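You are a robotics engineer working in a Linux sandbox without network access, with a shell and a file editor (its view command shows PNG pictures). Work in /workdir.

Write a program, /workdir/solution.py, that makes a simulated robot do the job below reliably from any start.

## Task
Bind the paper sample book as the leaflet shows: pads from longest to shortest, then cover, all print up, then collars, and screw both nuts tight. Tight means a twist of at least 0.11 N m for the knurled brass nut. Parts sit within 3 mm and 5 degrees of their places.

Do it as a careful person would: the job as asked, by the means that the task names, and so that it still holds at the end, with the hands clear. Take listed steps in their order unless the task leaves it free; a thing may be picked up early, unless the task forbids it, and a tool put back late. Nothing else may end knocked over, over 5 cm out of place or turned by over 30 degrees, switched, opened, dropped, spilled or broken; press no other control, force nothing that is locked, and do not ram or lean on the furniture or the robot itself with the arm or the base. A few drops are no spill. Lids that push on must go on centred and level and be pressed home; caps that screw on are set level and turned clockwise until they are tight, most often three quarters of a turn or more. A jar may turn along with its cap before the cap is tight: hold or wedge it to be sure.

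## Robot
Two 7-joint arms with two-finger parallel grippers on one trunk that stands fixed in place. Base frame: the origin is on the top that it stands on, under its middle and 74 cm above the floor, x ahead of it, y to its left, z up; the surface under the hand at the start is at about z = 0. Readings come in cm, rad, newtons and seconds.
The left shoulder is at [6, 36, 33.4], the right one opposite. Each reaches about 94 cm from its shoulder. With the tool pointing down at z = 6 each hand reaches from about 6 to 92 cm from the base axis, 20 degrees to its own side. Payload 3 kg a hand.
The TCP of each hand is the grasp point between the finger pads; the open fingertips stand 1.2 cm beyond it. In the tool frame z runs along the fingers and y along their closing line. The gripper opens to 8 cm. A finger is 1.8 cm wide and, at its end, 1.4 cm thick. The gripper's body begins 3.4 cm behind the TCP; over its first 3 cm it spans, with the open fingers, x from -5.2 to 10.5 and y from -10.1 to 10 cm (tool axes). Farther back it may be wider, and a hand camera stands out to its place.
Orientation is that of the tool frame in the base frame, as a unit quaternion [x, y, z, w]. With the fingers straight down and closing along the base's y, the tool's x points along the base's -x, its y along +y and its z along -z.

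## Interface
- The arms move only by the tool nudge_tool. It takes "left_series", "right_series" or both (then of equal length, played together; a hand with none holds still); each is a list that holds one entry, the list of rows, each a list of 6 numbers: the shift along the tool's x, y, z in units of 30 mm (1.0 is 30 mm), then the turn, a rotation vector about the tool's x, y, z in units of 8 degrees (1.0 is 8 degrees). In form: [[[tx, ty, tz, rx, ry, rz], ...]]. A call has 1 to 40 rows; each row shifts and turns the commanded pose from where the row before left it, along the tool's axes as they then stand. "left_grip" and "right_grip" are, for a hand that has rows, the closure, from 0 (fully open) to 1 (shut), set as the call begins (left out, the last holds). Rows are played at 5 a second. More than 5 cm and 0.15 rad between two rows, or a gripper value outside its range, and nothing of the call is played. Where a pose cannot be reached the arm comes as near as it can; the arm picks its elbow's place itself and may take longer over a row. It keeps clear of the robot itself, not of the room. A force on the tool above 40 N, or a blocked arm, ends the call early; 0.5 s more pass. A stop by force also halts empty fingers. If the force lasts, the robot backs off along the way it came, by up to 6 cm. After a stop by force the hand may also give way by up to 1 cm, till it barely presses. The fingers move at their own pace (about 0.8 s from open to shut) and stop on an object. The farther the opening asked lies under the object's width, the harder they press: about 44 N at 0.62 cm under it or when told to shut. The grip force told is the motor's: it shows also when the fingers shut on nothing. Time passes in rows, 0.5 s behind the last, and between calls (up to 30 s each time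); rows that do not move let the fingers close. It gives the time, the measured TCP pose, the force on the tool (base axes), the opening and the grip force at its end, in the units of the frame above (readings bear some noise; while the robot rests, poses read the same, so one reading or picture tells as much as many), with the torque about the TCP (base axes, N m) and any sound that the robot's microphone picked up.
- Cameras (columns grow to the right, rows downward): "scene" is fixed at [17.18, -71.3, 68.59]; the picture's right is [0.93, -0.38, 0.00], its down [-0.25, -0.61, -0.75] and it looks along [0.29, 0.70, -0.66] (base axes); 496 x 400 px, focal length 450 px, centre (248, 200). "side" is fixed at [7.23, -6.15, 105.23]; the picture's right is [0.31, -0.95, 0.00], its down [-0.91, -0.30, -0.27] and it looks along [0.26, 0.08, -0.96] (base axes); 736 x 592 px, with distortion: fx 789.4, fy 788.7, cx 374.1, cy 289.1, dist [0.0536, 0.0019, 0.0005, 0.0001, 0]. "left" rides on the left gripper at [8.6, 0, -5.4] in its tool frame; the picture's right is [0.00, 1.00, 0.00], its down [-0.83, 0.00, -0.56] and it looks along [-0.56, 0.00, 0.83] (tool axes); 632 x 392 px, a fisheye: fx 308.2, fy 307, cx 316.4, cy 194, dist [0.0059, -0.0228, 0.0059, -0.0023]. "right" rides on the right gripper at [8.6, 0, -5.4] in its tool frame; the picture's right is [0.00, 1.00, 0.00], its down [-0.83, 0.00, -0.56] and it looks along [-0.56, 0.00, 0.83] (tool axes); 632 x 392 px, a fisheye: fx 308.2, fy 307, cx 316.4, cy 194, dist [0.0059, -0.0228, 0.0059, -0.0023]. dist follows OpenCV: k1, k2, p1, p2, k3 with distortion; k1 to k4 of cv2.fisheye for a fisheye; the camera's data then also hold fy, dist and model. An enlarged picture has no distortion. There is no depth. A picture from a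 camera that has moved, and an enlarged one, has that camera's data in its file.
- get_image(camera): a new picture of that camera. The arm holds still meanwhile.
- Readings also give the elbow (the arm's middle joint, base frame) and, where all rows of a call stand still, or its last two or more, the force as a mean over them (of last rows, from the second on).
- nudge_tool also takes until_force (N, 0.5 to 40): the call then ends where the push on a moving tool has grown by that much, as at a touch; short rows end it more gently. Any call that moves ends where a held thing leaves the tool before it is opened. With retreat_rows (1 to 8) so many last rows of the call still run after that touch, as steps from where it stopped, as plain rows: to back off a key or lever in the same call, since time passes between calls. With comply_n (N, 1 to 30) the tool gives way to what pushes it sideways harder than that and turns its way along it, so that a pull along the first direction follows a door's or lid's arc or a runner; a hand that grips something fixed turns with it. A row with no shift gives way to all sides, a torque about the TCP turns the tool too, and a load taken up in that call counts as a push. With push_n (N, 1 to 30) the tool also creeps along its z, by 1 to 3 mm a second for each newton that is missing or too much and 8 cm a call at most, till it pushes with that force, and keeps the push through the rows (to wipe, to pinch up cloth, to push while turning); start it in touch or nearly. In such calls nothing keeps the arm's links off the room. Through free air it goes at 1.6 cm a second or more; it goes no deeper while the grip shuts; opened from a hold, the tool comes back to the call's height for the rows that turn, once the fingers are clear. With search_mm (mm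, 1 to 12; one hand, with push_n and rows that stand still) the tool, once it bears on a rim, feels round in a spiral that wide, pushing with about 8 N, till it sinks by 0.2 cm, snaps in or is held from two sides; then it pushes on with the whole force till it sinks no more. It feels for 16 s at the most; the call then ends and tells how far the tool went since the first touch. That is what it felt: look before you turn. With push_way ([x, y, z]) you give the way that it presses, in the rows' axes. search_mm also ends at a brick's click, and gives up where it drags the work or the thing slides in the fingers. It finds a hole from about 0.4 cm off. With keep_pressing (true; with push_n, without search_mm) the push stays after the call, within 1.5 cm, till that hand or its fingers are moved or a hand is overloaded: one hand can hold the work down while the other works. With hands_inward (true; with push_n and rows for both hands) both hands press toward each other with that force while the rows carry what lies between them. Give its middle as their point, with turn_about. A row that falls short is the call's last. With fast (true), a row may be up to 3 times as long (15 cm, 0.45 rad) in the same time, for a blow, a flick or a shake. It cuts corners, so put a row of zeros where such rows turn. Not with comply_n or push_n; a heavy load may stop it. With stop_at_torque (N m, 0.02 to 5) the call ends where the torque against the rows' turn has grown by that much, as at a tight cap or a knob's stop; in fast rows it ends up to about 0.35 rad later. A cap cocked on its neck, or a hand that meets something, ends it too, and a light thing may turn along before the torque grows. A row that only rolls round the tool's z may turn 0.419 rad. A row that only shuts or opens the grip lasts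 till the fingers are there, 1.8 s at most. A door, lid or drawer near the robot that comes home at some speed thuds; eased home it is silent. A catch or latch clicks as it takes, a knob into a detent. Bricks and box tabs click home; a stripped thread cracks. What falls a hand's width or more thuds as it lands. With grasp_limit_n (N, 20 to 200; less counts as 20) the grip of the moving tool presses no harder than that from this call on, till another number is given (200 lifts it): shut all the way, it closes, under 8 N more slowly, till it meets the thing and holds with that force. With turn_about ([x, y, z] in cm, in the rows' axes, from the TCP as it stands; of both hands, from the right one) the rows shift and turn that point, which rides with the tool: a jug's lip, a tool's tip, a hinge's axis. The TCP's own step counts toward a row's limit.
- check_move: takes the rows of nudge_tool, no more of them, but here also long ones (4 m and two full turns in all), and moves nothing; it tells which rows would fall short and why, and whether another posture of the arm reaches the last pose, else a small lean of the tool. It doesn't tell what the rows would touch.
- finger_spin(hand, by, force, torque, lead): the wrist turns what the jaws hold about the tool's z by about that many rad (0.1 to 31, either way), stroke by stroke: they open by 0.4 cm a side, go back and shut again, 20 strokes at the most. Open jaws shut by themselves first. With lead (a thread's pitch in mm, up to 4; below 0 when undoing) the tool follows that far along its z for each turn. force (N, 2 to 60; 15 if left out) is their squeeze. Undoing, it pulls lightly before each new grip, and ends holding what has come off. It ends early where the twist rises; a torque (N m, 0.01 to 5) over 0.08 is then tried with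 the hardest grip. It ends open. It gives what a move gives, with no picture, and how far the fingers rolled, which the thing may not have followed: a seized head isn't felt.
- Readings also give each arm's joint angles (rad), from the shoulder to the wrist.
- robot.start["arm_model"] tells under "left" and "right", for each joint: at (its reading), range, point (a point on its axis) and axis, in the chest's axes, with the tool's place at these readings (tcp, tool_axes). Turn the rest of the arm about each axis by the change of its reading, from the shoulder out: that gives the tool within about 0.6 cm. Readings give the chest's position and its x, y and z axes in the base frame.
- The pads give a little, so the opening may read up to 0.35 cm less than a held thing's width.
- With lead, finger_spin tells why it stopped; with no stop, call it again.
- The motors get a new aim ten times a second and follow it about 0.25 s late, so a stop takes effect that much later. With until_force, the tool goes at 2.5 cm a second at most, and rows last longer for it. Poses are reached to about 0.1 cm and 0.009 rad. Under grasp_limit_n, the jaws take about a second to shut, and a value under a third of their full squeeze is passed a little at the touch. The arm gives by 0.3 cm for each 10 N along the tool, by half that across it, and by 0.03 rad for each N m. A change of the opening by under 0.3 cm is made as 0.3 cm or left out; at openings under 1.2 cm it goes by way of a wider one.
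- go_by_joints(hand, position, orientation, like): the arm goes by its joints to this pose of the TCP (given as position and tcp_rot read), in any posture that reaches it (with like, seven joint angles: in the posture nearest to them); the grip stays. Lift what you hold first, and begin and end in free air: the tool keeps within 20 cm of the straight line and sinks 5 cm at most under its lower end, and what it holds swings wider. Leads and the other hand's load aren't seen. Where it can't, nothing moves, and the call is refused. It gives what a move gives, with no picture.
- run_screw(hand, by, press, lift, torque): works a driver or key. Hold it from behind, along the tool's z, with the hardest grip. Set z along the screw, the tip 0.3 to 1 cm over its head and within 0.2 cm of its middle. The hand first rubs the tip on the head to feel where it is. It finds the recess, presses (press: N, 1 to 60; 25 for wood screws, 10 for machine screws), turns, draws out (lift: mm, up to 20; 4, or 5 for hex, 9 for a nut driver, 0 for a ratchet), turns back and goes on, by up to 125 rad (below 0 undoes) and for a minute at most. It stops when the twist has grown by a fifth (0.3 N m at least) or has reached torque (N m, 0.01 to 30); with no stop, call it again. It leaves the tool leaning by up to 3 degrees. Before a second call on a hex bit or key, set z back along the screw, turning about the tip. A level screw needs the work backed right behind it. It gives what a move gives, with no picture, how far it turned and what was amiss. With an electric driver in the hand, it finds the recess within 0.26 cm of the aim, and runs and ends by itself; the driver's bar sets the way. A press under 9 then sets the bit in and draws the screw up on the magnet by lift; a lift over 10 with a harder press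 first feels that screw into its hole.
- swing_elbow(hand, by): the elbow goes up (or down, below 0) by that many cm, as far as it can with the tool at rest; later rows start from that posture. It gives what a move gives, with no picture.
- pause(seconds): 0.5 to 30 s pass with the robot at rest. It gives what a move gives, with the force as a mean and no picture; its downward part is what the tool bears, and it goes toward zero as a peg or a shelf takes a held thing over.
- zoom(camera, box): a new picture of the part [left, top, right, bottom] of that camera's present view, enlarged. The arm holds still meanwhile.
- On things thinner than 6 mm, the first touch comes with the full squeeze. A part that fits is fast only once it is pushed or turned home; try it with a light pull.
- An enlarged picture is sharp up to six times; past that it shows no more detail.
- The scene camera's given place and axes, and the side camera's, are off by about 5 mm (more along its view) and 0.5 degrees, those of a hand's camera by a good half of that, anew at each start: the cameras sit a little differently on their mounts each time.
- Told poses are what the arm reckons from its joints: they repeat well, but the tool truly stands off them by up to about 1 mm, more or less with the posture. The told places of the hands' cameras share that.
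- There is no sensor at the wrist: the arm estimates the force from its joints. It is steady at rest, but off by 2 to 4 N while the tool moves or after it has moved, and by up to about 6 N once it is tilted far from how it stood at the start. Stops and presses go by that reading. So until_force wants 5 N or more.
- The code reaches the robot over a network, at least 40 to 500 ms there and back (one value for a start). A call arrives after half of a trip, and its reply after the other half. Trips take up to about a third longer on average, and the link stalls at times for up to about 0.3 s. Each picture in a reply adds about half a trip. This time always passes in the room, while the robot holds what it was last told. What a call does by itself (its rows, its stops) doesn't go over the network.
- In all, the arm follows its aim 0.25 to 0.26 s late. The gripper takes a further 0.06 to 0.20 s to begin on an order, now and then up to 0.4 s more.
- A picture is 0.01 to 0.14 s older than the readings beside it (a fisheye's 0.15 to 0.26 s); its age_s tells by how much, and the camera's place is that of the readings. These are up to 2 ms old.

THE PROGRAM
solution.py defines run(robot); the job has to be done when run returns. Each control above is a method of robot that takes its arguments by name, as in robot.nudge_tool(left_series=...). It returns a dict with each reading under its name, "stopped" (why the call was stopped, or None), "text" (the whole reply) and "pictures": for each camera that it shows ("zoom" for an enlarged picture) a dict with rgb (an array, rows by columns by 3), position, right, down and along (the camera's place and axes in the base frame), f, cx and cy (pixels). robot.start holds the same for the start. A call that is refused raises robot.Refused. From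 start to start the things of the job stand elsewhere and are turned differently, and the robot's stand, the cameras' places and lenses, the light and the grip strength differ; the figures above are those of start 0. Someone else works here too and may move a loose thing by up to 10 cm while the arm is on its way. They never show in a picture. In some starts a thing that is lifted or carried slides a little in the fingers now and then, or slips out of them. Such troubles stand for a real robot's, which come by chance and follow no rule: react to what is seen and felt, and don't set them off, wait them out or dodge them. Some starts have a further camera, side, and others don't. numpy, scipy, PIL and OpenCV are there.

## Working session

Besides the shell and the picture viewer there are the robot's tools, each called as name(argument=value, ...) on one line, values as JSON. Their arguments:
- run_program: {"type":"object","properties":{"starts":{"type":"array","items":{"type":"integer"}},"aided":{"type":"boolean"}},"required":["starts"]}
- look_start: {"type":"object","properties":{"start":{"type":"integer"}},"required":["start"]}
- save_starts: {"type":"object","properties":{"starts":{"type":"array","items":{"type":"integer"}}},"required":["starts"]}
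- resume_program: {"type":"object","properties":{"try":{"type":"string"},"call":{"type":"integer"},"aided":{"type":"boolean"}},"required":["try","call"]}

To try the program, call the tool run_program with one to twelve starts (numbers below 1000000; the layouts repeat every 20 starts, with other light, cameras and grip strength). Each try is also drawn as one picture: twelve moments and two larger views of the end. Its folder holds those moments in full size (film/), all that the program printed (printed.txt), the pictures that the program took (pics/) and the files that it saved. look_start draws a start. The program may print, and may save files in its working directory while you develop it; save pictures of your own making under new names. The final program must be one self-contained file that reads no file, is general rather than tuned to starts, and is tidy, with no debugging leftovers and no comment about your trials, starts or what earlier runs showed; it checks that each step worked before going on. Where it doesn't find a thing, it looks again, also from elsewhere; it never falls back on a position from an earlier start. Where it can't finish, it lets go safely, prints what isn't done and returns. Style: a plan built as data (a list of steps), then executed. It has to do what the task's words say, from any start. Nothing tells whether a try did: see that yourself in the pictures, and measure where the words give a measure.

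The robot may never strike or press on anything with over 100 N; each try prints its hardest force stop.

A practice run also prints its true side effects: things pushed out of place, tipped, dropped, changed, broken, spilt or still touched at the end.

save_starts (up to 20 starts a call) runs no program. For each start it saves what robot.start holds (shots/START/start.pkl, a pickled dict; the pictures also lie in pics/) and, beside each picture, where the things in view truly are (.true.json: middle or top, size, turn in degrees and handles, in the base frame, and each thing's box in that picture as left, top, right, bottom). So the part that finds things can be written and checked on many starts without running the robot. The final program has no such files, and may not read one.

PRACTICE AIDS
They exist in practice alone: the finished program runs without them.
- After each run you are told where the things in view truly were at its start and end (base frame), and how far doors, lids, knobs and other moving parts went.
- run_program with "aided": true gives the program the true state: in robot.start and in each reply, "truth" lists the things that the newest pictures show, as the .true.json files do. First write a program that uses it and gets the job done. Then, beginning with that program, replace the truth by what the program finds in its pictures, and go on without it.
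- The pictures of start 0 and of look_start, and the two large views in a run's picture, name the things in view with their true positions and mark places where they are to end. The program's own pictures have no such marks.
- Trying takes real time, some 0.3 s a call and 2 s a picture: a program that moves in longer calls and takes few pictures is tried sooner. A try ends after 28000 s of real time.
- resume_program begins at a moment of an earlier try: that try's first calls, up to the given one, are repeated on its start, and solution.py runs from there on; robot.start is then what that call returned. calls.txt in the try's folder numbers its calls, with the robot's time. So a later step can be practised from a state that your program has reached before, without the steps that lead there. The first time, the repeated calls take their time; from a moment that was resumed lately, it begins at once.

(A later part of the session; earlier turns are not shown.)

```bash
cd /workdir; cat src/e_hands.py
```

```text
# ------------------------------------------------------------------------------------- hands

FINGER_REACH = 1.28
FINGER_HALF_WIDTH = 0.9
FULL_OPENING = 8.0


class Setback(Exception):
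    """Something did not go as meant; the step begins again with a fresh look."""


def lofted(first, second, spacing):
    """Points on the faces of the solid between two sections, each given as (z, x from, x to, y from, y to)."""
    counts = (np.maximum(np.abs(np.diff(first[1:])), np.abs(np.diff(second[1:])))[::2] / spacing).astype(int) + 2
    levels = np.linspace(first, second, int(abs(second[0] - first[0]) / (2 * spacing)) + 2)
    return np.array([(x, y, z) for k, (z, x0, x1, y0, y1) in enumerate(levels)
                     for i, x in enumerate(np.linspace(x0, x1, counts[0]))
                     for j, y in enumerate(np.linspace(y0, y1, counts[1]))
                     if k == 0 or i in (0, counts[0] - 1) or j in (0, counts[1] - 1)])


FINGER_PAD = lofted((FINGER_REACH, -0.9, 0.9, 0, 1.4), (-0.7, -0.9, 0.9, 0, 1.5), 0.4)
FINGER_LINK = lofted((-0.7, -0.9, 0.9, 0.3, 1.5), (-3.4, -1, 1, 1.5, 3.1), 0.8)
HAND_BODY = np.vstack([lofted((-2.7, -2.7, 2.7, -10.4, 10.4), (-8, -2.7, 2.7, -10.4, 10.4), 1.1),
                       lofted((-4.2, -5.6, -2, -2, 2), (-8.7, -5.6, -2, -2, 2), 1.2),
                       lofted((-4.8, 9.2, 10.4, -2.4, 2.4), (-6.1, 6.8, 11, -2.4, 2.4), 1.0),
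                       lofted((-9, -5, 5, -5, 5), (-24, -6, 6, -6, 6), 3.5)])


def finger_parts(opening):
    return [(part + opening / 2 * Y) * [1, side, 1] for part in (FINGER_PAD, FINGER_LINK) for side in (1, -1)]


def finger_drop(pitch):
    """How far the fingers' lowest corner lies under the TCP."""
    return FINGER_REACH * np.cos(np.radians(pitch)) + FINGER_HALF_WIDTH * abs(np.sin(np.radians(pitch)))


def sameness(a, b):
    """1 for two tool poses that are alike; falls off as they have the fingers and the wrist in other places."""
    marks = np.array([(0, 2, 1), (0, -2, 1), (0, 0, -2)])
    return max(np.exp(-np.square(a @ marks - b @ (marks * (1, side, 1))).sum(axis=1).max() / 2) for side in (1, -1))


class Link:
    """The robot, with its latest readings."""

    def __init__(self, robot):
        self.robot, self.reading = robot, robot.start

    def call(self, control, **arguments):
        try:
            reply = getattr(self.robot, control)(**arguments)
        except self.robot.Refused as refusal:
            raise Setback(f"{control} was refused: {refusal}") from refusal
        if "left_position" in reply:
            self.reading = reply
        return reply


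class Hand:
    """One arm with its gripper and camera. `aim` follows the commanded pose, `hold` is the load's pose in the tool."""

    def __init__(self, link, side, shoulder, middle_yaw):
        self.link, self.side, self.shoulder, self.middle_yaw = link, side, np.array(shoulder), middle_yaw
        self.aim = self.pose
        self.lens = link.reading["pictures"][side]
        axes = np.column_stack([self.lens["right"], self.lens["down"], self.lens["along"]])
        self.mount = self.pose.inverse @ Pose(self.lens["position"], Rotation.from_matrix(axes).as_matrix())
        self.calibrated = False
        self.load = self.hold = self.posture = None

    def read(self, name):
        return self.link.reading[f"{self.side}_{name}"]

    @property
    def pose(self):
        return Pose(self.read("position"), Rotation.from_quat(self.read("tcp_rot")).as_matrix())

    @property
    def opening(self):
        return self.read("opening")

    def yaw_of(self, pose):
        """The tool's yaw, counted the way round that the wrist can go."""
        return wrap(heading(pose.R[:, 1]) - 90, self.middle_yaw)

    def strain(self, pose):
        """Grows as the wrist comes so near the shoulder that the arm can hardly fold enough."""
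        return max(0, 31 - np.linalg.norm((pose @ (-20 * Z))[:2] - self.shoulder)) / 3

    def path(self, waypoints, step, swing=7.0):
        poses = []
        for a, b in zip([self.aim, *waypoints], waypoints):
            spin = self.yaw_of(b) - self.yaw_of(a)
            lean = rotvec(turn(Z, -spin) @ b.R @ a.R.T)
            n = int(max(np.linalg.norm(b.p - a.p) / step, np.hypot(spin, np.degrees(np.linalg.norm(lean))) / swing)) + 1
            poses += [Pose(a.p + t * (b.p - a.p), turn(Z, t * spin) @ Rotation.from_rotvec(t * lean).as_matrix() @ a.R)
                      for t in np.arange(1, n + 1) / n]
        return poses

    def rows(self, poses):
        """Rows through the poses, and where they end; the rounding of each row is made up for in the next."""
        rows, at = [], self.aim
        for pose in poses:
            step = at.inverse @ pose
            shift, spin = np.round(step.p, 2), np.round(rotvec(step.R), 3)
            rows.append([float(v) for v in (*shift / 3, *np.degrees(spin) / 8)])
            at = at @ Pose(shift, Rotation.from_rotvec(spin).as_matrix())
        return rows, at

    def reaches(self, *waypoints):
        rows, _ = self.rows(self.path(waypoints, 60, 50))
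        return "fall short" not in self.link.call("check_move", **{f"{self.side}_series": [rows]})["text"]

    def play(self, poses, opening=None, **options):
        """Go through the poses. False if the tool, feeling its way as the options ask, did not get to their end."""
        if opening is not None:
            options[f"{self.side}_grip"] = float(1 - opening / FULL_OPENING)
        for first in range(0, len(poses), 40):
            rows, end = self.rows(poses[first:first + 40])
            stopped = self.link.call("nudge_tool", **{f"{self.side}_series": [rows]}, **options)["stopped"]
            astray = np.linalg.norm(self.pose.p - end.p) > 0.8 or np.linalg.norm(rotvec(self.pose.R @ end.R.T)) > 0.06
            self.aim = self.pose if stopped or astray else end
            if self.load and (self.opening < 0.35 or "left the tool" in (stopped or "")):
                self.lose_load()
            if (stopped or astray) and "until_force" in options:
                return False
            if stopped or astray:
                raise Setback(f"the {self.side} hand did not get through: {stopped or 'it fell short'}")
        return True

    def lose_load(self):
        thing, self.load = self.load, None
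        thing.pose = self.pose @ self.hold
        raise Setback(f"the {thing.name} slipped out of the fingers")

    def move(self, *waypoints, step=3.0, **options):
        return self.play(self.path(waypoints, step), **options)

    def feel(self, goal, step=0.12, force=6.5):
        """Go slowly toward the goal until something is in the way; gives how far short of it the tool is."""
        for _ in range(3):
            start = self.aim
            if self.move(goal, step=step, until_force=force):
                return 0.0
            if np.linalg.norm(self.aim.p - start.p) < 0.15:
                break
        return float(np.linalg.norm(self.aim.p - goal.p))

    def settle(self, goal, point=(0, 0, 0), tolerance=0.05):
        """Go to the goal and trim the aim until this point of the tool is where it should be."""
        self.move(goal, goal, step=1.5)
        for gain in (0.7, 0.5, 0.4, 0.3, 0.3, 0.3):
            error = goal @ point - self.pose @ point
            if np.hypot(*error[:2]) < tolerance and abs(error[2]) < 0.12:
                break
            trimmed = self.aim.shifted(gain * error)
            self.move(trimmed, trimmed)

    def roll(self, degrees, opening):
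        """Set the fingers, then turn about the tool's axis; clockwise from above if it points down."""
        angles = np.linspace(0, degrees, int(abs(degrees) / 21) + 2)
        self.play([self.aim @ Pose(R=turn(Z, angle)) for angle in angles], opening, grasp_limit_n=200)

    def swing(self, axis, degrees, about):
        self.play([self.aim.turned(turn(axis, angle), about) for angle in np.linspace(0, degrees, 15)])

    def open(self, opening):
        self.load = None
        self.move(self.aim, opening=opening)

    def close(self, force):
        self.move(self.aim, opening=0.0, grasp_limit_n=force)

    def rise(self, *heights):
        """Go up to the first of these heights that the arm can reach; aslant, if the robot's body is in the way."""
        poses = [self.aim.at_height(z) for z in heights if z > self.aim.p[2]]
        for pose in itertools.islice(filter(self.reaches, poses), 1):
            try:
                self.move(pose, step=0.8)
            except Setback:
                self.move(self.aim.shifted(0.6 * X + Z), pose.shifted(2 * X), step=0.8)

    def keep_posture(self, goal):
        """Go to the goal by the joints, if the arm has drifted from the posture that it had at the first call."""
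        joints = np.array(self.read("joint angles"))
        if self.posture is None:
            self.posture = joints
        if np.abs(joints - self.posture).max() > 0.2 or np.linalg.norm(goal.p - self.aim.p) > 2:
            self.link.call("go_by_joints", hand=self.side, position=goal.p.tolist(), like=self.posture.tolist(),
                           orientation=Rotation.from_matrix(goal.R).as_quat().tolist())
            self.aim = self.pose

    def view_of(self, picture, pose, opening):
        focal = np.array([picture["f"], picture.get("fy", picture["f"])])
        centre = np.array([picture["cx"], picture["cy"]]) - 0.5
        view = View(picture["rgb"], pose @ self.mount, focal, centre, picture.get("dist"))
        for part in finger_parts(opening):
            view.cover(pose @ part)
        return view

    def lens_at(self, pose, opening):
        """The camera's geometry with the tool at this pose, for planning."""
        return self.view_of(self.lens, pose, opening)

    def look(self, points=None):
        """The camera's whole picture, or an enlarged one of the part that holds the points."""
        if points is None:
            picture = self.link.call("get_image", camera=self.side)["pictures"][self.side]
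        else:
            picture = self.link.call("zoom", camera=self.side, box=self.box_around(points))["pictures"]["zoom"]
        view = self.view_of(picture, self.pose, self.opening)
        view.free[view.rgb.max(axis=2) < 5] = 0
        return view

    def box_around(self, points):
        pixels = self.lens_at(self.pose, self.opening).project(points)
        size = np.array(self.lens["rgb"].shape[1::-1])
        middle = np.clip((pixels.min(axis=0) + pixels.max(axis=0)) / 2, 12, size - 12)
        half = np.minimum(np.maximum(np.ptp(pixels, axis=0) / 2 + 8, 45), np.minimum(middle, size - middle))
        return [int(v) for v in (*middle - half, *middle + half)]
```

```bash
cd /workdir; cat src/f_bench.py
```

```text
# ------------------------------------------------------------------------------------- bench

SURVEY_POSE = Pose((24, 0, 30), pointing_down(0))
PARKING = {"left": Pose((45, 48, 45), pointing_down(0)), "right": Pose((45, -48, 45), pointing_down(0))}
TABLE_MIDDLE, TABLE_SIZE = np.array([36, 0, 1.5]), (54, 104)
AISLE_X = 36
APPROACH = 3.5


class Bench:
    """What is where on the table, how to get about among it, and how to find it."""

    def __init__(self, robot):
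        link = Link(robot)
        self.left = Hand(link, "left", shoulder=(6, 36), middle_yaw=-80)
        self.right = Hand(link, "right", shoulder=(6, -36), middle_yaw=95)
        self.back_board = Thing("back board", Slab(20, SHEET_WIDTH, 0.4), BLACK, MAT_TOP + 0.2)
        self.sheets = [sheet(name, length, 0.6, colour) for name, length, colour in PADS]
        self.sheets.append(sheet("cover", 8.4, 0.3, BLACK))
        self.collars = [Thing("collar", COLLAR, STEEL, COLLAR.half[2]) for _ in POST_OFFSETS]
        self.nuts = [Thing("nut", NUT, BRASS, NUT.half[2]) for _ in POST_OFFSETS]
        self.mat = Thing("mat", Slab(27, 15, MAT_TOP), GREEN, MAT_TOP / 2)
        self.pad_boards = [Thing("pad board", PAD_BOARD, WOOD, BOARD_TOP / 2) for _ in range(2)]
        self.cover_board = Thing("cover board", COVER_BOARD, WOOD, BOARD_TOP / 2)
        self.leaflet = Thing("leaflet", Slab(42, 29.7, 0.05), WHITE, 0)
        self.supports = [self.mat, *self.pad_boards, self.cover_board]
        self.layers = [self.back_board, *self.sheets]
        self.things = [*self.supports, self.leaflet, *self.layers, *self.collars, *self.nuts]
        self.book = self.overview = None
        self.back_board.bound = True
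        top = -POST_LENGTH - 2 * self.back_board.half[2]
        for layer in self.layers:
            layer.seat = Pose(top * Z - layer.mouth)
            top += 2 * layer.half[2]
        for y, collar, nut in zip(POST_OFFSETS, self.collars, self.nuts):
            collar.seat, nut.seat = Pose((0, y, top) - collar.mouth), Pose((0, y, -NUT_SLIP_ON) - nut.mouth)

    def set_book(self, pose):
        self.book = pose
        for thing in self.things:
            if thing.bound:
                thing.pose = pose @ thing.seat

    def ground_under(self, thing, pose):
        return surface_heights(self.blocks(thing), pose @ (0.3 * thing.grid)).max()

    def let_fall(self, thing):
        """A thing that was last known in the air is expected on what lies under that place."""
        if thing.pose:
            resting = self.ground_under(thing, thing.pose) + thing.depth(thing.pose.R)
            if thing.pose.p[2] > resting + 1.5:
                thing.pose = thing.pose.at_height(resting + 0.3)

    def at_posts(self, thing, pose):
        return np.linalg.norm((pose @ thing.mouth - self.book.p)[:2]) < 4

    # Getting about

    def blocks(self, *ignored):
        ignored += (self.left.load, self.right.load)
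        blocks = [block for thing in self.things if thing.pose and thing not in ignored for block in thing.blocks()]
        posts = POST_OFFSETS if self.book else ()
        return blocks + [Block(self.book @ Pose(y * Y), np.array([0.25, 0.25, 0]), 0.25) for y in posts]

    def has_room(self, tool, opening, thing=None, padding=0.3):
        """Whether the hand fits in at this pose, its fingers on either side of the thing."""
        blocks = self.blocks(thing)
        return (distances(blocks, tool @ np.vstack(finger_parts(opening)), padding).min() > 0.07
                and distances(blocks, tool @ HAND_BODY, 0.3).min() > 0.05)

    @staticmethod
    def in_aisle(pose, height):
        return Pose((AISLE_X, pose.p[1], height), pose.R)

    def can_reach(self, hand, tool):
        """Whether the hand can come down to this pose, with a centimetre to spare toward the other arm's base."""
        further = tool.shifted(unit(np.append(hand.shoulder * (1, -1) - tool.p[:2], 0)))
        return hand.reaches(self.in_aisle(tool, max(tool.p[2], 10)), further.shifted(APPROACH * Z), further, tool)

    def routes(self, start, goal):
        """Ways from one pose to another, short and low ones first."""
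        routes = [[goal]]
        for height in (6, 8, 10, 12, 15, 20, 32):
            if height >= min(start.p[2], goal.p[2]):
                up, down = (pose.at_height(max(height, pose.p[2])) for pose in (start, goal))
                out, back = self.in_aisle(start, height), self.in_aisle(goal, height)
                routes += [[*via, goal] for via in ([up, down], [out, down], [up, back], [out, back],
                                                    [up, out, back, down])]
        return sorted(routes, key=lambda route: max(pose.p[2] for pose in route) + sum(
            np.linalg.norm(b.p - a.p) for a, b in zip([start, *route], route)))

    def travel(self, hand, goal, opening=None):
        """Take the hand, with its load, to the goal by a way that is clear."""
        points = [HAND_BODY, *finger_parts(hand.opening), *finger_parts(opening or hand.opening)]
        points = np.vstack(points + ([hand.hold @ hand.load.grid] if hand.load else []))
        blocks = self.blocks()

        def clearance(poses):
            return distances(blocks, np.array([pose @ points for pose in poses]), 0.3).min()

        needed = min(1.0, clearance([hand.aim, goal]) - 0.1)
        clear = (route for route in self.routes(hand.aim, goal) if clearance(hand.path(route, 1.5)) >= needed)
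        for route in itertools.islice(clear, 10):
            if hand.reaches(*route):
                with_pauses = [pose for corner in route for pose in (corner, corner)]
                hand.move(*with_pauses, step=2.5 if hand.load else 4.0, opening=opening)
                return
        raise Setback(f"the {hand.side} hand has no clear way")

    def return_to(self, hand, station):
        """Go to a pose high over the table; by the joints, if the wrist is too wound up for a straight way."""
        try:
            self.travel(hand, station)
        except Setback:
            hand.rise(32, 27, 22, 17)
            if hand.aim.p[2] < 16:
                raise
        hand.keep_posture(station)

    def park(self, hand):
        if np.linalg.norm(hand.aim.p - PARKING[hand.side].p) > 2:
            self.return_to(hand, PARKING[hand.side])

    def stand_over(self, hand, point, spot, yaw):
        """Bring the hand to where the point lies at this spot of the tool's frame, if possible not behind the book."""
        def hidden(tool):
            sight = point + np.linspace(1.2, 8, 15)[:, None] * unit(tool @ hand.mount.p - point)
            return distances(stack, sight - 0.5 * Z, padding=0.5).min() < 0

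        stack = [block for layer in self.layers if layer.bound for block in layer.blocks()]
        turns = [(pointing_down(yaw + swing, pitch), rise) for pitch in (0, 25, -15) for rise in (0, 4)
                 for swing in (0, -20, 20, -60, -100, -140, -180)]
        for tool in sorted((Pose(point - R @ spot + rise * Z, R) for R, rise in turns), key=hidden):
            if self.has_room(tool.shifted(-Z), FULL_OPENING, padding=1) and hand.reaches(self.in_aisle(tool, 15), tool):
                self.travel(hand, tool)
                return
        raise Setback(f"the {hand.side} hand cannot get a view")

    # Finding the large things

    def survey(self):
        """Look over the whole table from above, and bring the places of the large things up to date."""
        self.park(self.right)
        self.return_to(self.left, SURVEY_POSE)
        self.left.open(1.5)
        self.overview = self.left.look()
        self.find_leaflet()
        for thing in self.sheets:
            if not thing.bound:
                self.let_fall(thing)
                thing.pose = self.spot(thing)
        if self.cover_board.pose is None:
            cover = self.sheets[-1].pose.at_height(self.cover_board.height)
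            self.cover_board.pose = max((pose @ Pose(-COVER_SLOT * X) for pose in (cover, end_for_end(cover))),
                                        key=lambda pose: self.overview.colour_contrast(self.cover_board, pose))
        for support in self.supports:
            support.pose = self.spot(support, hidden_by=self.sheets + self.supports, good=0.65)
        self.find_book()

    def spot(self, thing, hidden_by=(), good=0.8):
        """The pose of a flat thing in the overview: where it last was or, failing that, anywhere."""
        def merit(match):
            rivals = PALETTE if thing in self.layers else ()
            return match.score + 0.6 * view.colour_contrast(thing, match.pose, rivals) - thing.doubt(match.pose)

        def fits_around(pose):
            nudges = (0 * X, X, -X, Y, -Y) if thing in self.supports else (0 * X, X, -X)
            return [fit([view], thing.shape, pose @ Pose(nudge), LYING_FLAT, 0.6) for nudge in nudges]

        view = self.overview.without(other.pose @ other.corners for other in (self.leaflet, *hidden_by)
                                     if other.pose and other is not thing)
        matches = fits_around(thing.pose) if thing.pose else []
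        if max(map(merit, matches), default=0) < good:
            chart = view.from_above(TABLE_MIDDLE, TABLE_SIZE, 4.5)
            turns = [level((*view.camera.p[:2], thing.height), yaw) for yaw in range(0, 180, 3)]
            for start in search(chart, Slab(*2 * thing.half), turns, thing.colour, count=4, apart=2.5):
                matches += fits_around(start.pose)
        best = max(matches, key=merit)
        if merit(best) < 0.45 and thing.pose:
            return thing.pose
        if merit(best) < 0.3:
            raise Setback(f"the {thing.name} is not to be seen")
        if thing.pose and abs(wrap(best.pose.yaw - thing.pose.yaw)) > 90:
            return end_for_end(best.pose)
        return best.pose

    def find_leaflet(self):
        """The leaflet leans back from the far side of the table; its foot gives it away."""
        if self.leaflet.pose is None:
            foot, slope = Slab(42, 3, 0.05), turn(X, LEAFLET_SLOPE)
            far_side = TABLE_MIDDLE + TABLE_SIZE[0] / 3 * X
            turns = [Pose(far_side, turn(Z, yaw) @ slope).at_height(1.5 * slope[2, 1]) for yaw in range(-110, -69, 2)]
            feet = search(self.overview.from_above(TABLE_MIDDLE, TABLE_SIZE, 4.5), foot, turns, WHITE, count=6, apart=1.5)
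            starts = [match.pose @ Pose((self.leaflet.half[1] - 1.5) * Y) for match in feet]
        else:
            starts = [self.leaflet.pose]
        self.leaflet.pose = best_of(fit([self.overview], self.leaflet.shape, start, LYING_FLAT, 1.0)
                                    for start in starts).pose

    def find_book(self):
        """A book that shows nowhere else is taken to be covered; the posts are measured anew before each use."""
        match = self.match_posts(self.left, self.book, play=0.8) if self.book else None
        if match is None or match.score < 0.55:
            top = [layer for layer in self.layers if layer.bound][-1]
            outline = self.spot(top)
            guesses = [(pose @ top.seat.inverse).at_height(TIP_HEIGHT) for pose in (outline, end_for_end(outline))]
            match = best_of(self.match_posts(self.left, guess, play=2.0) for guess in guesses)
        if self.book is None and match.score < 0.4:
            raise Setback("the posts are not to be seen")
        if self.book is None or match.score > 0.55 and np.linalg.norm(match.pose.p - self.book.p) > 0.35:
            self.set_book(match.pose)

    def posts_in_sight(self):
        """What shows of the posts' upper ends just now."""
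        return Group(*[(NUT, nut.seat.p) if nut.bound else (post_tip(0.9 if collar.bound else THREAD_LENGTH), y * Y)
                       for y, collar, nut in zip(POST_OFFSETS, self.collars, self.nuts)])

    def match_posts(self, hand, guess, play, depth=0.0):
        """Find the posts within `play` cm of the guess and within `depth` cm along the line of sight."""
        shape = self.posts_in_sight()
        view = hand.look(guess @ box_corners(shape.half + play / 2))
        if hand.load:
            view.cover(hand.pose @ hand.hold @ hand.load.corners)
        ray = unit(guess.p - view.camera.p)
        poses = [guess] + [level(guess.p + d * ray, guess.yaw + swing)
                           for d in np.arange(-depth, depth + 0.1, 0.25) for swing in (0, -3, 3, -7, 7)]
        return identify([view], shape, poses, (0.5, 0.5, depth + FIXED, FIXED, FIXED, 3), play, good=0.75)

    def locate_posts(self, hand):
        match = self.match_posts(hand, self.book, play=1.5, depth=0 if self.nuts[0].bound else 0.25)
        if match.score < 0.5 or abs(match.pose.p[2] - TIP_HEIGHT) > 0.4:
            raise Setback("the posts are not where they were")
        self.set_book(match.pose)

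    def calibrate(self, hand):
        """Seen from all round, the posts show how the hand's camera is shifted on its mount."""
        facing = self.book.yaw - (180 if hand is self.left else 0)
        rows, offsets, yaws = [], [], []
        for swing in (100, 35, -35, -100):
            self.stand_over(hand, self.book.p, (2, 0, 4), facing + swing)
            match = self.match_posts(hand, self.book, play=2.0, depth=1.0)
            if match.score < 0.55:
                raise Setback("the posts are not where they were")
            rows.append(np.hstack([(hand.pose @ hand.mount).R, -np.eye(3)[:, :2]]))
            offsets.append(TIP_HEIGHT * Z - match.pose.p)
            yaws.append(match.pose.yaw)
        rows, offsets = np.vstack(rows), np.concatenate(offsets)
        solution = np.linalg.lstsq(rows, offsets, rcond=None)[0]
        if np.abs(rows @ solution - offsets).max() > 0.15:
            raise Setback("the views of the posts disagree")
        hand.mount, hand.calibrated = hand.mount @ Pose(solution[:3]), True
        self.set_book(level((*solution[3:], TIP_HEIGHT), yaws[1]))

    # Finding the loose parts

    def refine(self, thing, views, poses, play):
        """Fit a loose part in any attitude; if it may as well be lying flat on what is under it, take it so."""
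        free = identify(views, thing.shape, poses, LOOSE, play, good=0.75)
        flat = fit(views, thing.shape, level(free.pose.p, free.pose.yaw), LEVEL, 0.25)
        if flat.score < free.score - 0.06:
            return free
        under = surface_heights(self.blocks(thing), flat.pose @ (thing.grid * (0.3 if thing.is_round else 0.8)))
        rise, sight = under.max() + thing.half[2] - flat.pose.p[2], flat.pose.p - views[0].camera.p
        if abs(rise) > max(0.4, 0.02 * np.linalg.norm(sight)):
            return flat
        return Match(flat.pose.shifted(rise * (Z if abs(rise) < 0.25 else sight / sight[2])), flat.score)

    def shows_sheet(self, view, thing, pose, least):
        """Whether this very sheet shows at the pose; its length and its colour tell it from the others."""
        scores = {other: fit([view], other.shape, pose @ Pose((thing.half[0] - other.half[0]) * X), LOOSE, 0.25).score
                  for other in self.sheets if not other.bound}
        face = pose @ (0.8 * thing.grid)
        likeliest_sheet = max(scores, key=lambda other: scores[other] + 0.3 * view.colour_share(other.colour, face))
        return likeliest_sheet is thing and scores[thing] > least and holes_shown(view, thing, pose) > 0.42

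    def find_sheet(self, thing):
        """Enlarge the sheet in the overview; unless it plainly lies ready, look closely from either side."""
        guess = thing.pose
        views = [self.left.look(guess @ box_corners(thing.half + 1.2 * (X + Y)))]
        for spot, swing in ((None, 0), ((4, 0, 15), 0), ((1, 0, 14), -180)):
            if spot:
                self.stand_over(self.left, guess.p, spot, (guess.yaw + 45) % 180 - 135 + swing)
                views = [self.left.look(), views[0]]
            pose, score = match_sheet(views, thing, guess, self.overview.camera.p)
            thing.face_down = not shows_print(views[0], thing, pose)
            plain = pose.tilt < 3 and not thing.face_down and not self.at_posts(thing, pose)
            if (spot or plain) and self.shows_sheet(views[0], thing, pose, least=0.5 if spot else 0.65):
                thing.pose = self.refine(thing, views, [pose], play=0.5).pose
                return
            if score > 0.45:
                guess = pose
        thing.mirages.append(guess.p)
        raise Setback(f"the {thing.name} is not to be seen")

    def refit_boards(self, views, near):
        """Take the exact places of the boards near a point from close views."""
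        for board in (*self.pad_boards, self.cover_board):
            if (np.abs(board.pose.inverse @ near)[:2] < board.half[:2] + 4).all():
                board.pose = fit(views, board.shape, board.pose, (0.2, 0.2, FIXED, FIXED, FIXED, 0.5), 0.5).pose

    def lying_at(self, part, views, view, pose):
        """Fits of a collar or nut that one of the views shows at this pose, at each height where it might rest."""
        blocks = self.blocks(self.leaflet, *self.collars, *self.nuts)
        ray = (pose.p - view.camera.p) / (pose.p - view.camera.p)[2]
        for ground in {0.0, *(round(block.pose.p[2] + block.half[2], 1) for block in blocks)}:
            there = pose.shifted(ray * (ground + part.depth(pose.R) - pose.p[2]))
            if np.abs(surface_heights(blocks, there.p + 1.5 * part.grid) - ground).min() < 0.1:
                yield fit(views, part.shape, there, ROUGHLY, 0.25)

    def sightings(self, kinds, middle):
        """Look at a stretch of the table from above and aslant; lists what might be a collar or nut there."""
        printed = [thing.pose @ thing.corners for thing in (self.leaflet, *self.sheets) if not thing.bound]
        tiles, pictures = (middle - 4.5 * Y, middle + 4.5 * Y), []
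        for spot in ((1, 0, 16), (-5, 0, 9)):
            self.stand_over(self.left, middle, spot, 0)
            pictures.append([self.left.look(tile + box_corners((8.5, 5.5, 0))).without(printed) for tile in tiles])
        for tile, views in zip(tiles, zip(*pictures)):
            for view, kind in itertools.product(views, kinds):
                patch = view.from_above(tile, (20, 12), 18)
                for rough in search(patch, kind.shape, attitudes(kind.shape, tile), kind.colour, count=4, apart=1.3):
                    for start in attitudes_shown(view, kind, rough.pose.p, span=3.4)[:2]:
                        for pose, score in self.lying_at(kind, views, view, start.pose):
                            yield kind.shape, Match(pose, score + 0.25 * start.score - kind.doubt(pose))

    def places_taken(self, parts):
        return [other.pose.p for other in self.collars + self.nuts if other.pose and other not in parts]

    def sweep_for(self, parts, near, stretches=None):
        """Search for collars and nuts, stretch by stretch and nearest first, until each has a convincing place."""
        kinds = {part.shape: part for part in parts}.values()
        middle = self.cover_board.pose.at_height(0.7).p
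        middles = [middle + (x, y, 0) for x in (0, -17) for y in (-9, 9, -27, 27)]
        middles += [self.book @ offset for offset in ((-5, 0, -2), (-5, 4.5, -6.5), (-5, -4.5, -6.5))]
        sightings, found = [], {}
        for middle in sorted(middles, key=lambda middle: np.linalg.norm(middle - near))[:stretches]:
            sightings += self.sightings(kinds, middle)
            found = share_out(parts, sightings, self.places_taken(parts))
            if len(found) == len(parts) and min(match.score for match in found.values()) > 0.75:
                break
        for part in parts:
            part.pose = found[part].pose if part in found else None

    def examine(self, part):
        """Take two close views of the place where a collar or nut is thought to be."""
        near, views, surroundings = part.pose.p, [], []
        for spot in ((-2, -2, 7), (1, 4, 6)):
            self.stand_over(self.left, near, spot, 0)
            views.append(self.left.look(near + box_corners((1.5, 1.5, 1))))
            surroundings.append(self.left.look())
        self.refit_boards(surroundings, near)
        matches = [identify(views, part.shape, [part.pose], LOOSE, play=0.8, good=0.75)]
        for view in views if matches[0].score < 0.75 else ():
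            for start in attitudes_shown(view, part, near, span=5, thorough=True)[:6]:
                matches += self.lying_at(part, views, view, start.pose)
        found = share_out([part], [(part.shape, match) for match in matches], self.places_taken([part]))
        return self.refine(part, views, [found[part].pose], play=0.3) if found else Match(part.pose, 0.0)

    def find_small_part(self, part):
        """Make sure of a collar's or nut's place; where it is not there, search for it and try again."""
        self.let_fall(part)
        near = (part.pose or self.cover_board.pose).p
        for _ in range(5):
            if part.pose is None:
                self.sweep_for([part], near)
            if part.pose:
                expected, match = part.pose, self.examine(part)
                part.pose = match.pose if match.score > 0.58 else None
                if part.pose is None:
                    part.mirages.append(expected.p)
                elif np.linalg.norm(match.pose.p - expected.p) < 0.8:
                    return
        raise Setback(f"a {part.name} is not to be found")


def leanings(thing, pose, eye):
    """Ways in which a sheet at this pose might lie higher or propped up and look much the same to the eye."""
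    ray = (pose.p - eye) / (pose.p - eye)[2]
    along = unit(pose.R[:, 0] - pose.R[2, 0] * ray)
    slants = [(slope, 0) for slope in (0, -7, 7, -15, 15, -24, 24, -35, 35, -48, 48, -62, 62)]
    slants += itertools.product((0, -15, 15), (-22, 22, -42, 42, -62, 62))
    turns = [turn(Z, heading(along + np.tan(np.radians(slope)) * ray)) @ turn(Y, -slope) @ turn(X, roll)
             for slope, roll in slants]
    return [Pose(pose.p + (z - pose.p[2]) * ray, R) for z in np.arange(0.8, 7, 1.2) for R in turns
            if z > thing.depth(R) - 0.7]


def match_sheet(views, thing, guess, eye):
    """See how a sheet lies, and at which of its ends the holes are. The guess is how it looked to the eye."""
    def fits_from(poses, reach):
        return [fit(views, thing.shape, pose, LOOSE, reach) for pose in poses if shows_face(pose)]

    def shows_face(pose):
        return angle_between(pose.R[:, 2], views[0].camera.p - pose.p) < 72

    best = fit(views, thing.shape, guess, LOOSE, 0.25)
    if best.score < 0.75:
        best = best_of([best, *fits_from(poses_by_colour(views, thing, guess)[:4], 0.4)])
    if best.score < 0.6:
        guesses = [guess, *filter(shows_face, leanings(thing, guess, eye))]
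        rough = identify(views, thing.shape, guesses, LOOSE, play=2.5, good=0.75, colour=thing.colour)
        nudges = [Pose(R=turn(Z, yaw) @ turn(X, roll)) for yaw in (-3.5, 0, 3.5) for roll in (-10, 0, 10)]
        best = best_of([best, rough, *fits_from([rough.pose @ nudge for nudge in nudges], 0.55)])
    matches = [best]
    for _ in range(2):
        matches.append(fit(views, thing.shape, end_for_end(matches[-1].pose), LOOSE, 0.25))
    return max(matches, key=lambda match: match.score + 0.5 * holes_shown(views[0], thing, match.pose))


def attitudes(shape, point, thorough=False):
    """Ways in which a collar or nut may lie at this point."""
    tilts = (25, 47, 68, 90) if thorough else (47, 90) if shape is COLLAR else (90,)
    turns = [np.eye(3)] + ([turn(Y, 180)] if shape is NUT else [])
    turns += [turn(Z, yaw) @ turn(Y, tilt) for tilt in tilts
              for yaw in range(0, 180 if shape is COLLAR and tilt == 90 else 360, 20)]
    return [Pose(point, R) for R in turns]


def attitudes_shown(view, part, point, span, thorough=False):
    """Those ways, each slid to where it suits the view around the point; the best first."""
    patch = view.from_above(point, (span, span), 24)
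    return likeliest(patch, part.shape, attitudes(part.shape, point, thorough), part.colour)


def share_out(parts, sightings, taken):
    """Give each part the best sighting of its shape that is not at a place already taken."""
    found, taken = {}, list(taken)
    for shape, match in sorted(sightings, key=lambda sighting: -sighting[1].score):
        wanting = [part for part in parts if part.shape is shape and part not in found]
        if wanting and match.score > 0.45 and all(np.linalg.norm(match.pose.p - p) > 1.4 for p in taken):
            found[wanting[0]] = match
            taken.append(match.pose.p)
    return found
```

```bash
cd /workdir; sed -n 1,330p src/g_job.py
```

```text
# ---------------------------------------------------------------------------------- handling

Grasp = namedtuple("Grasp", "cost hold width opening")
Grasp.__doc__ = "A way to take a thing: its pose in the tool, its width there, and the fingers' opening on the way in."

GRIP_FORCE = 32
STEEP = 40
FAR_RIGHT = -20
HANDOVER = Pose((40, 0, 26), turn(Z, 90) @ turn(Y, 90))
PITCHES = (0, 10, 20, 30, 40, 50, -10, -25)
FINGER_ROOM = ((0.45, 0.0), (0.2, 0.5), (0.05, 1.5))  # room to spare, and what it adds to a grasp's cost


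def sheet_grasps(thing, offsets, facings):
    """Across the sheet at these offsets from its middle, the camera toward its holes (180) or away (0)."""
    depths = ((1.8 * thing.half[2], 0), (thing.half[2], 0.3), (0.1, 0.7), (-0.8 * thing.half[2], 1.3))
    best_view = np.clip(4 * (thing.mouth[0] - 4), 0, 18)
    for offset, facing, pitch, (depth, shallowness), opening in itertools.product(
            offsets, facings, PITCHES, depths, (7.0, 6.3)):
        R = pointing_down(facing, pitch)
        ahead = turn(Z, facing) @ -X
        p = offset * X - 0.9 * np.sin(np.radians(pitch)) * ahead + (finger_drop(pitch) - depth - thing.half[2]) * Z
        cost = abs(offset - 0.4) / 3 + abs(pitch - best_view) / 40 + shallowness * (1 + abs(pitch) / 80) + (7 - opening) / 2
        yield Grasp(cost, Pose(p, R).inverse, SHEET_WIDTH, opening)


def upright_grasps(part):
    """From straight above, so that the grooves in the fingers centre the collar or nut."""
    heights = (0.18, 0.35) if part.shape is COLLAR else (0.4, 0.65, 0.95)
    for yaw, height, play in itertools.product(range(-190, 41, 10), heights, (1.0, 0.55)):
        tool = Pose(part.pose.p + (FINGER_REACH + height - part.half[2]) * Z, pointing_down(yaw))
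        cost = abs(yaw) / 200 + 2 * (height - heights[0]) + (1 - play)
        yield Grasp(cost, tool.inverse @ level(part.pose.p, 0), 2 * part.half[0], 2 * part.half[0] + play)


def shifting_grasps(part):
    """All ways to pinch a collar or nut. Best are those from which the hand, by pitching, can stand it up."""
    for yaw, pitch in itertools.product(heading(part.pose.R[:, 2]) + np.arange(0, 360, 15), PITCHES):
        R = pointing_down(yaw, pitch).T @ part.pose.R
        sides = [part.shape.contacts(side * R[1]) @ R.T for side in (1, -1)]
        width, askew = np.ptp(np.vstack(sides)[:, 1]), 45 - abs(angle_between(R[:, 2], Y) % 90 - 45)
        cost = part.unrest(pointing_down(0, righting_pitch(part, R)) @ R) / 12 + askew / 15 + abs(pitch) / 100
        for x, z in itertools.product(np.linspace(-0.75, 0.75, 7), np.linspace(0.45, 1.45, 5)):
            inside = min(np.minimum(FINGER_HALF_WIDTH - np.abs(points[:, 0] + x), FINGER_REACH - points[:, 2] - z).max()
                         for points in sides)
            for play in (1.0, 0.55) if inside > 0.28 else ():
                yield Grasp(cost + 2 * x ** 2 + 2 * (z - 0.4) ** 2 + (1 - play), Pose((x, 0, z), R), width, width + play)


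def righting_pitch(part, R):
    """The pitch at which to set down a collar or nut that has these axes in the tool."""
    return min(range(-25, 51, 5), key=lambda pitch: part.unrest(pointing_down(0, pitch) @ R) + abs(pitch) / 10)


class Handler(Bench):
    """Picking things up and putting them down."""

    def touches_down(self, thing, grasp, tool):
        """Whether the open fingers all but stand on the surface that a sheet lies on."""
        return not thing.is_round and not self.has_room(tool.shifted(-0.2 * Z), grasp.opening, thing, padding=0)

    def fits(self, thing, grasp, tool, padding):
        """Whether the hand has room for a grasp, and closes on nothing but the thing even if it comes a little low."""
        if not self.has_room(tool, grasp.opening, thing, padding):
            return False
        slack = 0.0 if thing.is_round or self.touches_down(thing, grasp, tool) else 0.1
        return self.has_room(tool.shifted(-slack * Z), grasp.width - 0.3, thing, padding=0)

    def choose_grasp(self, hand, thing, grasps, destinations):
        """The best grasp with room for the hand, from which it can also get to one of the destinations."""
        def reachable(tool):
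            key = tuple(np.round(np.r_[tool.p[:2] / 1.5, rotvec(tool.R) * 8]))
            if key not in known:
                known[key] = self.can_reach(hand, tool)
            return known[key]

        known, options = {}, []
        for grasp in grasps:
            tool = thing.pose @ grasp.hold.inverse
            cost = grasp.cost + hand.strain(tool) + sum(sameness(tool, tried) for tried in thing.tried_grasps)
            options += [(cost + tightness, grasp, tool, padding) for padding, tightness in FINGER_ROOM]
        for _, grasp, tool, padding in sorted(options, key=lambda option: option[0]):
            if self.fits(thing, grasp, tool, padding) and reachable(tool):
                if any(reachable(goal) for goal in itertools.islice(destinations(thing, grasp.hold), 4)):
                    return grasp
        return None

    def pick_up(self, hand, thing, grasps, destinations):
        """Take the thing by the best of the grasps; False if none of them will do."""
        for _ in range(4):
            grasp = self.choose_grasp(hand, thing, grasps, destinations)
            if grasp is None:
                break
            if not hand.calibrated:
                self.calibrate(hand)
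            self.travel(hand, (thing.pose @ grasp.hold.inverse).shifted(APPROACH * Z), opening=grasp.opening)
            self.last_look(hand, thing)
            tool = thing.pose @ grasp.hold.inverse
            thing.tried_grasps.append(tool)
            if self.fits(thing, grasp, tool.shifted(0.04 * Z), padding=0) and hand.reaches(tool):
                self.take(hand, thing, grasp, tool)
                self.lift(hand)
                return True
        return False

    def take(self, hand, thing, grasp, tool):
        """Go down and close. For a sheet that lies flat on something, the fingers first feel for that surface."""
        further = 0.4 * self.touches_down(thing, grasp, tool)
        hand.settle(tool.shifted(1.6 * Z), tolerance=0.1)
        meant = hand.aim.shifted(-1.6 * Z)
        short = hand.feel(meant.shifted(-further * Z))
        if short > 0.35 + further:
            raise Setback(f"the fingers landed on something beside the {thing.name}")
        if short or further:
            hand.move(hand.aim.shifted((0.04 if further else 0.12) * Z) if short else meant)
        self.grip(hand, thing, grasp)

    @staticmethod
    def grip(hand, thing, grasp):
        hand.close(GRIP_FORCE)
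        if not -0.45 < hand.opening - grasp.width < 0.2:
            hand.open(grasp.opening)
            raise Setback(f"the fingers did not close on the {thing.name}")
        hand.load, hand.hold = thing, grasp.hold

    def lift(self, hand):
        """Raise the load clear of the posts. A sheet that may hang on them is levelled first, or it would jam."""
        thing, rise = hand.load, APPROACH
        mouth = thing.pose @ thing.mouth
        if self.at_posts(thing, thing.pose):
            rise = max(TIP_HEIGHT + 1 - mouth[2], 1.5)
            if not thing.is_round and mouth[2] > thing.pose.p[2] and thing.pose.tilt < STEEP:
                hand.move(hand.aim.turned(aligning(thing.pose.R[:, 2], Z), mouth), step=0.3)
        hand.move(hand.aim.shifted(rise * Z), step=0.8)

    def last_look(self, hand, thing):
        """Just above the thing, make sure that it is still there and take its exact place."""
        if thing.is_round:
            view = hand.look(thing.pose.p + box_corners((1.5, 1.5, 1)))
            match = identify([view], thing.shape, [thing.pose], (0.5, 0.5) + (FIXED,) * 4, play=0.8, good=0.65)
        else:
            view = hand.look()
            match = self.refine(thing, [view], [thing.pose], play=1.2)
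            self.refit_boards([view], thing.pose.p)
        if match.score < 0.45:
            raise Setback(f"the {thing.name} is no longer where it was")
        thing.pose = match.pose

    def check_load(self, hand):
        """Measure how the load sits in the fingers; it may have slid or pivoted. Gives the picture."""
        thing, tool = hand.load, hand.pose
        held = tool @ hand.hold
        if thing.is_round:
            view = hand.look(held.p + box_corners((1, 1, 1)))
        else:
            front = thing.grid[(hand.hold @ thing.grid)[:, 0] > -1.5]
            view = hand.look(held @ front)
        pivot = tool @ (0, 0, 0.8)
        poses = [held.turned(turn(tool.R[:, 1], angle), pivot).shifted(-sag * Z)
                 for sag in (0, 0.4, 0.8) for angle in (0, -4, 4, -9, 9, -15, 15, -24, 24)]
        freedom = (0.4, 0.1, 0.4, FIXED, 6, FIXED) if thing.is_round else (0.5, 0.1, 0.4, 1, 6, 1)
        match = identify([view], thing.shape, poses, freedom, play=1.2, good=0.65, axes=tool.R)
        if match.score < 0.4:
            raise Setback(f"the {thing.name} sits askew in the fingers")
        hand.hold = tool.inverse @ match.pose
        return view

    def resting_places(self, thing, hold):
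        """Tool poses at which a thing, held like this, can be left lying tidily; the nearest first."""
        return self.open_spots(thing, hold) if thing.is_round else self.vacant_slots(thing, hold)

    def open_spots(self, part, hold):
        """On the emptied pad boards, a tipped part lying lengthwise so that the hand can pitch freely over it."""
        pitch = righting_pitch(part, hold.R)
        turns = [pointing_down(yaw, pitch) for yaw in sorted(range(-180, 180, 15), key=abs)]
        turns = [R for R in turns if part.unrest(R @ hold.R) < TOPPLING_LEAN or abs((R @ hold.R)[1, 2]) < 0.14]
        solid = np.vstack([HAND_BODY, *finger_parts(3.2), hold @ part.shape.rings[:, :3]])
        spots = [board.pose @ (x, y, BOARD_TOP / 2) for board in self.pad_boards for x in (-3, 3) for y in (-7.3, 7.3)]
        for spot in sorted(spots, key=lambda spot: np.linalg.norm(spot - part.pose.p)):
            if all(self.has_room(Pose(spot + 2 * Z, pointing_down(0, extreme)), 3.0, part) for extreme in (-25, 50)):
                for R in turns[:2]:
                    tool = Pose(spot - R @ hold.p, R).at_height(spot[2] + 0.12 - (solid @ R[2]).min())
                    if self.has_room(tool, 3.2, part):
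                        yield tool

    def vacant_slots(self, thing, hold):
        """On the rails of the pad boards or, failing that, on the stack behind the posts."""
        blocks = self.blocks(thing)
        slots = [level(board.pose @ (x, 0, 0), board.pose.yaw + swing).at_height(thing.height)
                 for board in self.pad_boards for x in MIDDLE_SLOTS for swing in (90, -90)
                 if abs(wrap(board.pose.yaw + swing - self.book.yaw)) < 90]
        slots.sort(key=lambda slot: np.linalg.norm(slot.p - thing.pose.p))
        slots = [slot @ Pose(along * X) for along in (0, 1.2, -1.2) for slot in slots]
        for slot in (*slots, self.book @ thing.seat.shifted(-2.2 * X)):
            vacant = surface_heights(blocks, slot @ (1.05 * thing.grid)).max() < slot.p[2]
            if vacant and self.has_room((slot @ hold.inverse).shifted(0.2 * Z), 7.0, thing, padding=0.1):
                yield slot @ hold.inverse

    def put_down(self, hand):
        """Leave the load at a tidy place or, failing that, on whatever is under it."""
        thing = hand.load
        places = itertools.islice(self.resting_places(thing, hand.hold), 16)
        tool = next((tool for tool in places if self.can_reach(hand, tool)), None)
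        if tool:
            self.travel(hand, tool.shifted(APPROACH * Z))
            hand.move(tool.shifted(1.2 * Z), step=0.8)
        hand.feel(tool.shifted(0.05 * Z) if tool else hand.aim.at_height(FINGER_REACH))
        left_at = hand.pose @ hand.hold
        thing.pose = Pose(left_at.p) if thing.is_round else left_at
        hand.open(hand.opening + 1.4)
        hand.move(hand.aim.shifted(APPROACH * Z), step=0.8)

    def carry_aside(self, hand, thing, grasps):
        if not self.pick_up(hand, thing, grasps, self.resting_places):
            return False
        self.check_load(hand)
        self.put_down(hand)
        return True

    def ways_out(self, thing, grasps):
        """Shifts for a thing that is hemmed in; first those that leave it unpropped, with room for most grasps."""
        def merit(shift):
            way = thing.pose @ thing.grid + 0.12 * Z + np.linspace(0, 1, 9)[:, None, None] * shift
            clearance = np.minimum(distances(blocks, way, padding=-0.25).min(axis=1), 0)
            there, propped = thing.pose.shifted(shift), 0.0
            if not thing.is_round:
                there = level(there.p, there.yaw).at_height(self.ground_under(thing, there) + thing.half[2])
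                propped = np.ptp(surface_heights(blocks, there @ (0.95 * thing.grid)))
            room = sum(self.fits(thing, grasp, there @ grasp.hold.inverse, 0.3) for grasp in sample)
            gain = np.sqrt(room) + (-0.05 if room else 0.02) * np.linalg.norm(shift)
            return gain - propped + 20 * (clearance.min() - clearance[0])

        blocks, sample = self.blocks(thing), grasps[::len(grasps) // 100 | 1]
        if thing.is_round:
            shifts = itertools.product((2, 3.5, 5, 7), range(0, 360, 30))
        else:
            shifts = itertools.product((1, 2, 3, 4.5, 6, 8, 10, 13), thing.pose.yaw + np.arange(0, 360, 90))
        return sorted((distance * turn(Z, angle) @ X for distance, angle in shifts), key=merit, reverse=True)

    def pushing_poses(self, thing, shift):
        """Where the shut fingers can stand behind a thing, as low as they can follow it through the shift."""
        way, points = unit(shift), thing.pose @ thing.grid
        points = points[np.abs((points - thing.pose.p) @ np.cross(way, Z)) < 0.7]
        rear = points[points @ way < (points @ way).min() + 0.3]
        for pitch, (swing, gap) in itertools.product((0, 25, -15), ((0, 1.6), (180, 1.6), (90, 2.2), (-90, 2.2))):
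            behind = Pose(rear.mean(axis=0) - gap * way, pointing_down(heading(way) + swing, pitch))
            for dip in np.arange(1.6, 0.15, -0.07):
                start = behind.at_height(rear[:, 2].max() - dip + finger_drop(pitch))
                stroke = [start.shifted(t * (shift + 0.7 * way)) for t in np.linspace(0, 1, 8)]
                if all(self.has_room(tool, 0.3, thing, padding=0.1) for tool in stroke):
                    if self.has_room(start.shifted(APPROACH * Z), 0.3):
                        yield start, stroke[-1]
                    break

    def push_clear(self, hand, thing, grasps):
        """Slide a thing to where there is more room; False if this hand cannot get behind it."""
        for shift in self.ways_out(thing, grasps):
            for start, end in self.pushing_poses(thing, shift):
                if self.can_reach(hand, start) and self.can_reach(hand, end):
                    self.travel(hand, start.shifted(APPROACH * Z), opening=0.3)
                    short = hand.feel(start)
                    if short > 0.4:
                        raise Setback(f"the fingers cannot get down behind the {thing.name}")
                    short = hand.feel(end.at_height(hand.aim.p[2] + 0.15 * bool(short)), step=0.3, force=12)
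                    thing.pose = thing.pose.shifted(shift - short * unit(shift))
                    hand.move(hand.aim.shifted(APPROACH * Z - 0.5 * unit(shift)), step=0.8)
                    return True
        return False

    def turn_over(self):
        """Pass the left hand's sheet to the right hand, which takes it from its other side and lays it down."""
        left, right, thing = self.left, self.right, self.left.load
        self.check_load(left)
        held_at = left.hold.inverse.p[0]
        beside = Pose((held_at - np.copysign(2.8, held_at), 0, FINGER_REACH - thing.half[2] - 0.15), pointing_down(0))
        grasp = Grasp(0, beside.inverse, SHEET_WIDTH, 7.0)
        waiting = (overturned(HANDOVER) @ beside).turned(turn(Y, 180), HANDOVER.p).shifted(-8 * Y)
        self.travel(left, HANDOVER @ left.hold.inverse)
        self.travel(right, waiting, opening=grasp.opening)
        left.swing(Y, 90, HANDOVER.p)
        right.swing(Y, -90, HANDOVER.p)
        right.move(right.aim.shifted(8.1 * Y), step=0.8)
        self.grip(right, thing, grasp)
        left.open(grasp.opening)
        left.move(left.aim.shifted(8 * Y), step=1.5)
        left.swing(Y, -90, HANDOVER.p)
        right.swing(Y, 90, HANDOVER.p)
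        self.park(left)
        self.put_down(right)

    def rearrange(self, thing, grasps):
        """Move a thing that lies awkwardly to where the left hand can take it as it needs to."""
        hands = [(self.left, self.right), (self.right, self.left)]
        if thing.pose.p[1] < FAR_RIGHT:
            hands.reverse()
        for means, (hand, other) in itertools.product((self.carry_aside, self.push_clear), hands):
            self.park(other)
            if means(hand, thing, grasps):
                return
        raise Setback(f"neither hand can get at the {thing.name}")

    def clear_hands(self):
        """Put down whatever is held, and raise both hands out of the way."""
        for hand in (self.left, self.right):
            if not hand.load and hand.read("gripper_force") > 5:
                hand.open(min(1.3 * hand.opening, FULL_OPENING))
            hand.rise(14, 11, 8)
            if hand.load:
                self.put_down(hand)


# ----------------------------------------------------------------------------------- binding

SIGHTING_OFFSETS = ((2.4, 0), (3.4, 0), (4.5, 0), (5.5, 0), (0, 6.8), (0, -6.8), (-2.5, 6.8), (-2.5, -6.8))
ENTRY_DEPTH = 0.9
STROKE = 50
NUT_CLEAR, NUT_LIGHT_GRIP, NUT_HARD_GRIP = 2.3, 1.5, 0.0
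TIGHT = 0.11
TWIST_MARGIN = 0.03
TWISTS_TO_STAND = 4
TRIALS, TRIAL_TURN = 7, 6
STACK_GIVE = 0.08


class Binder(Handler):
    """The steps of the job. Each begins with a fresh look, so that it can be repeated after a setback."""

    def get_bearings(self):
        for hand in (self.right, self.left):
            if self.book is None and hand.aim.p[2] < 32:
```

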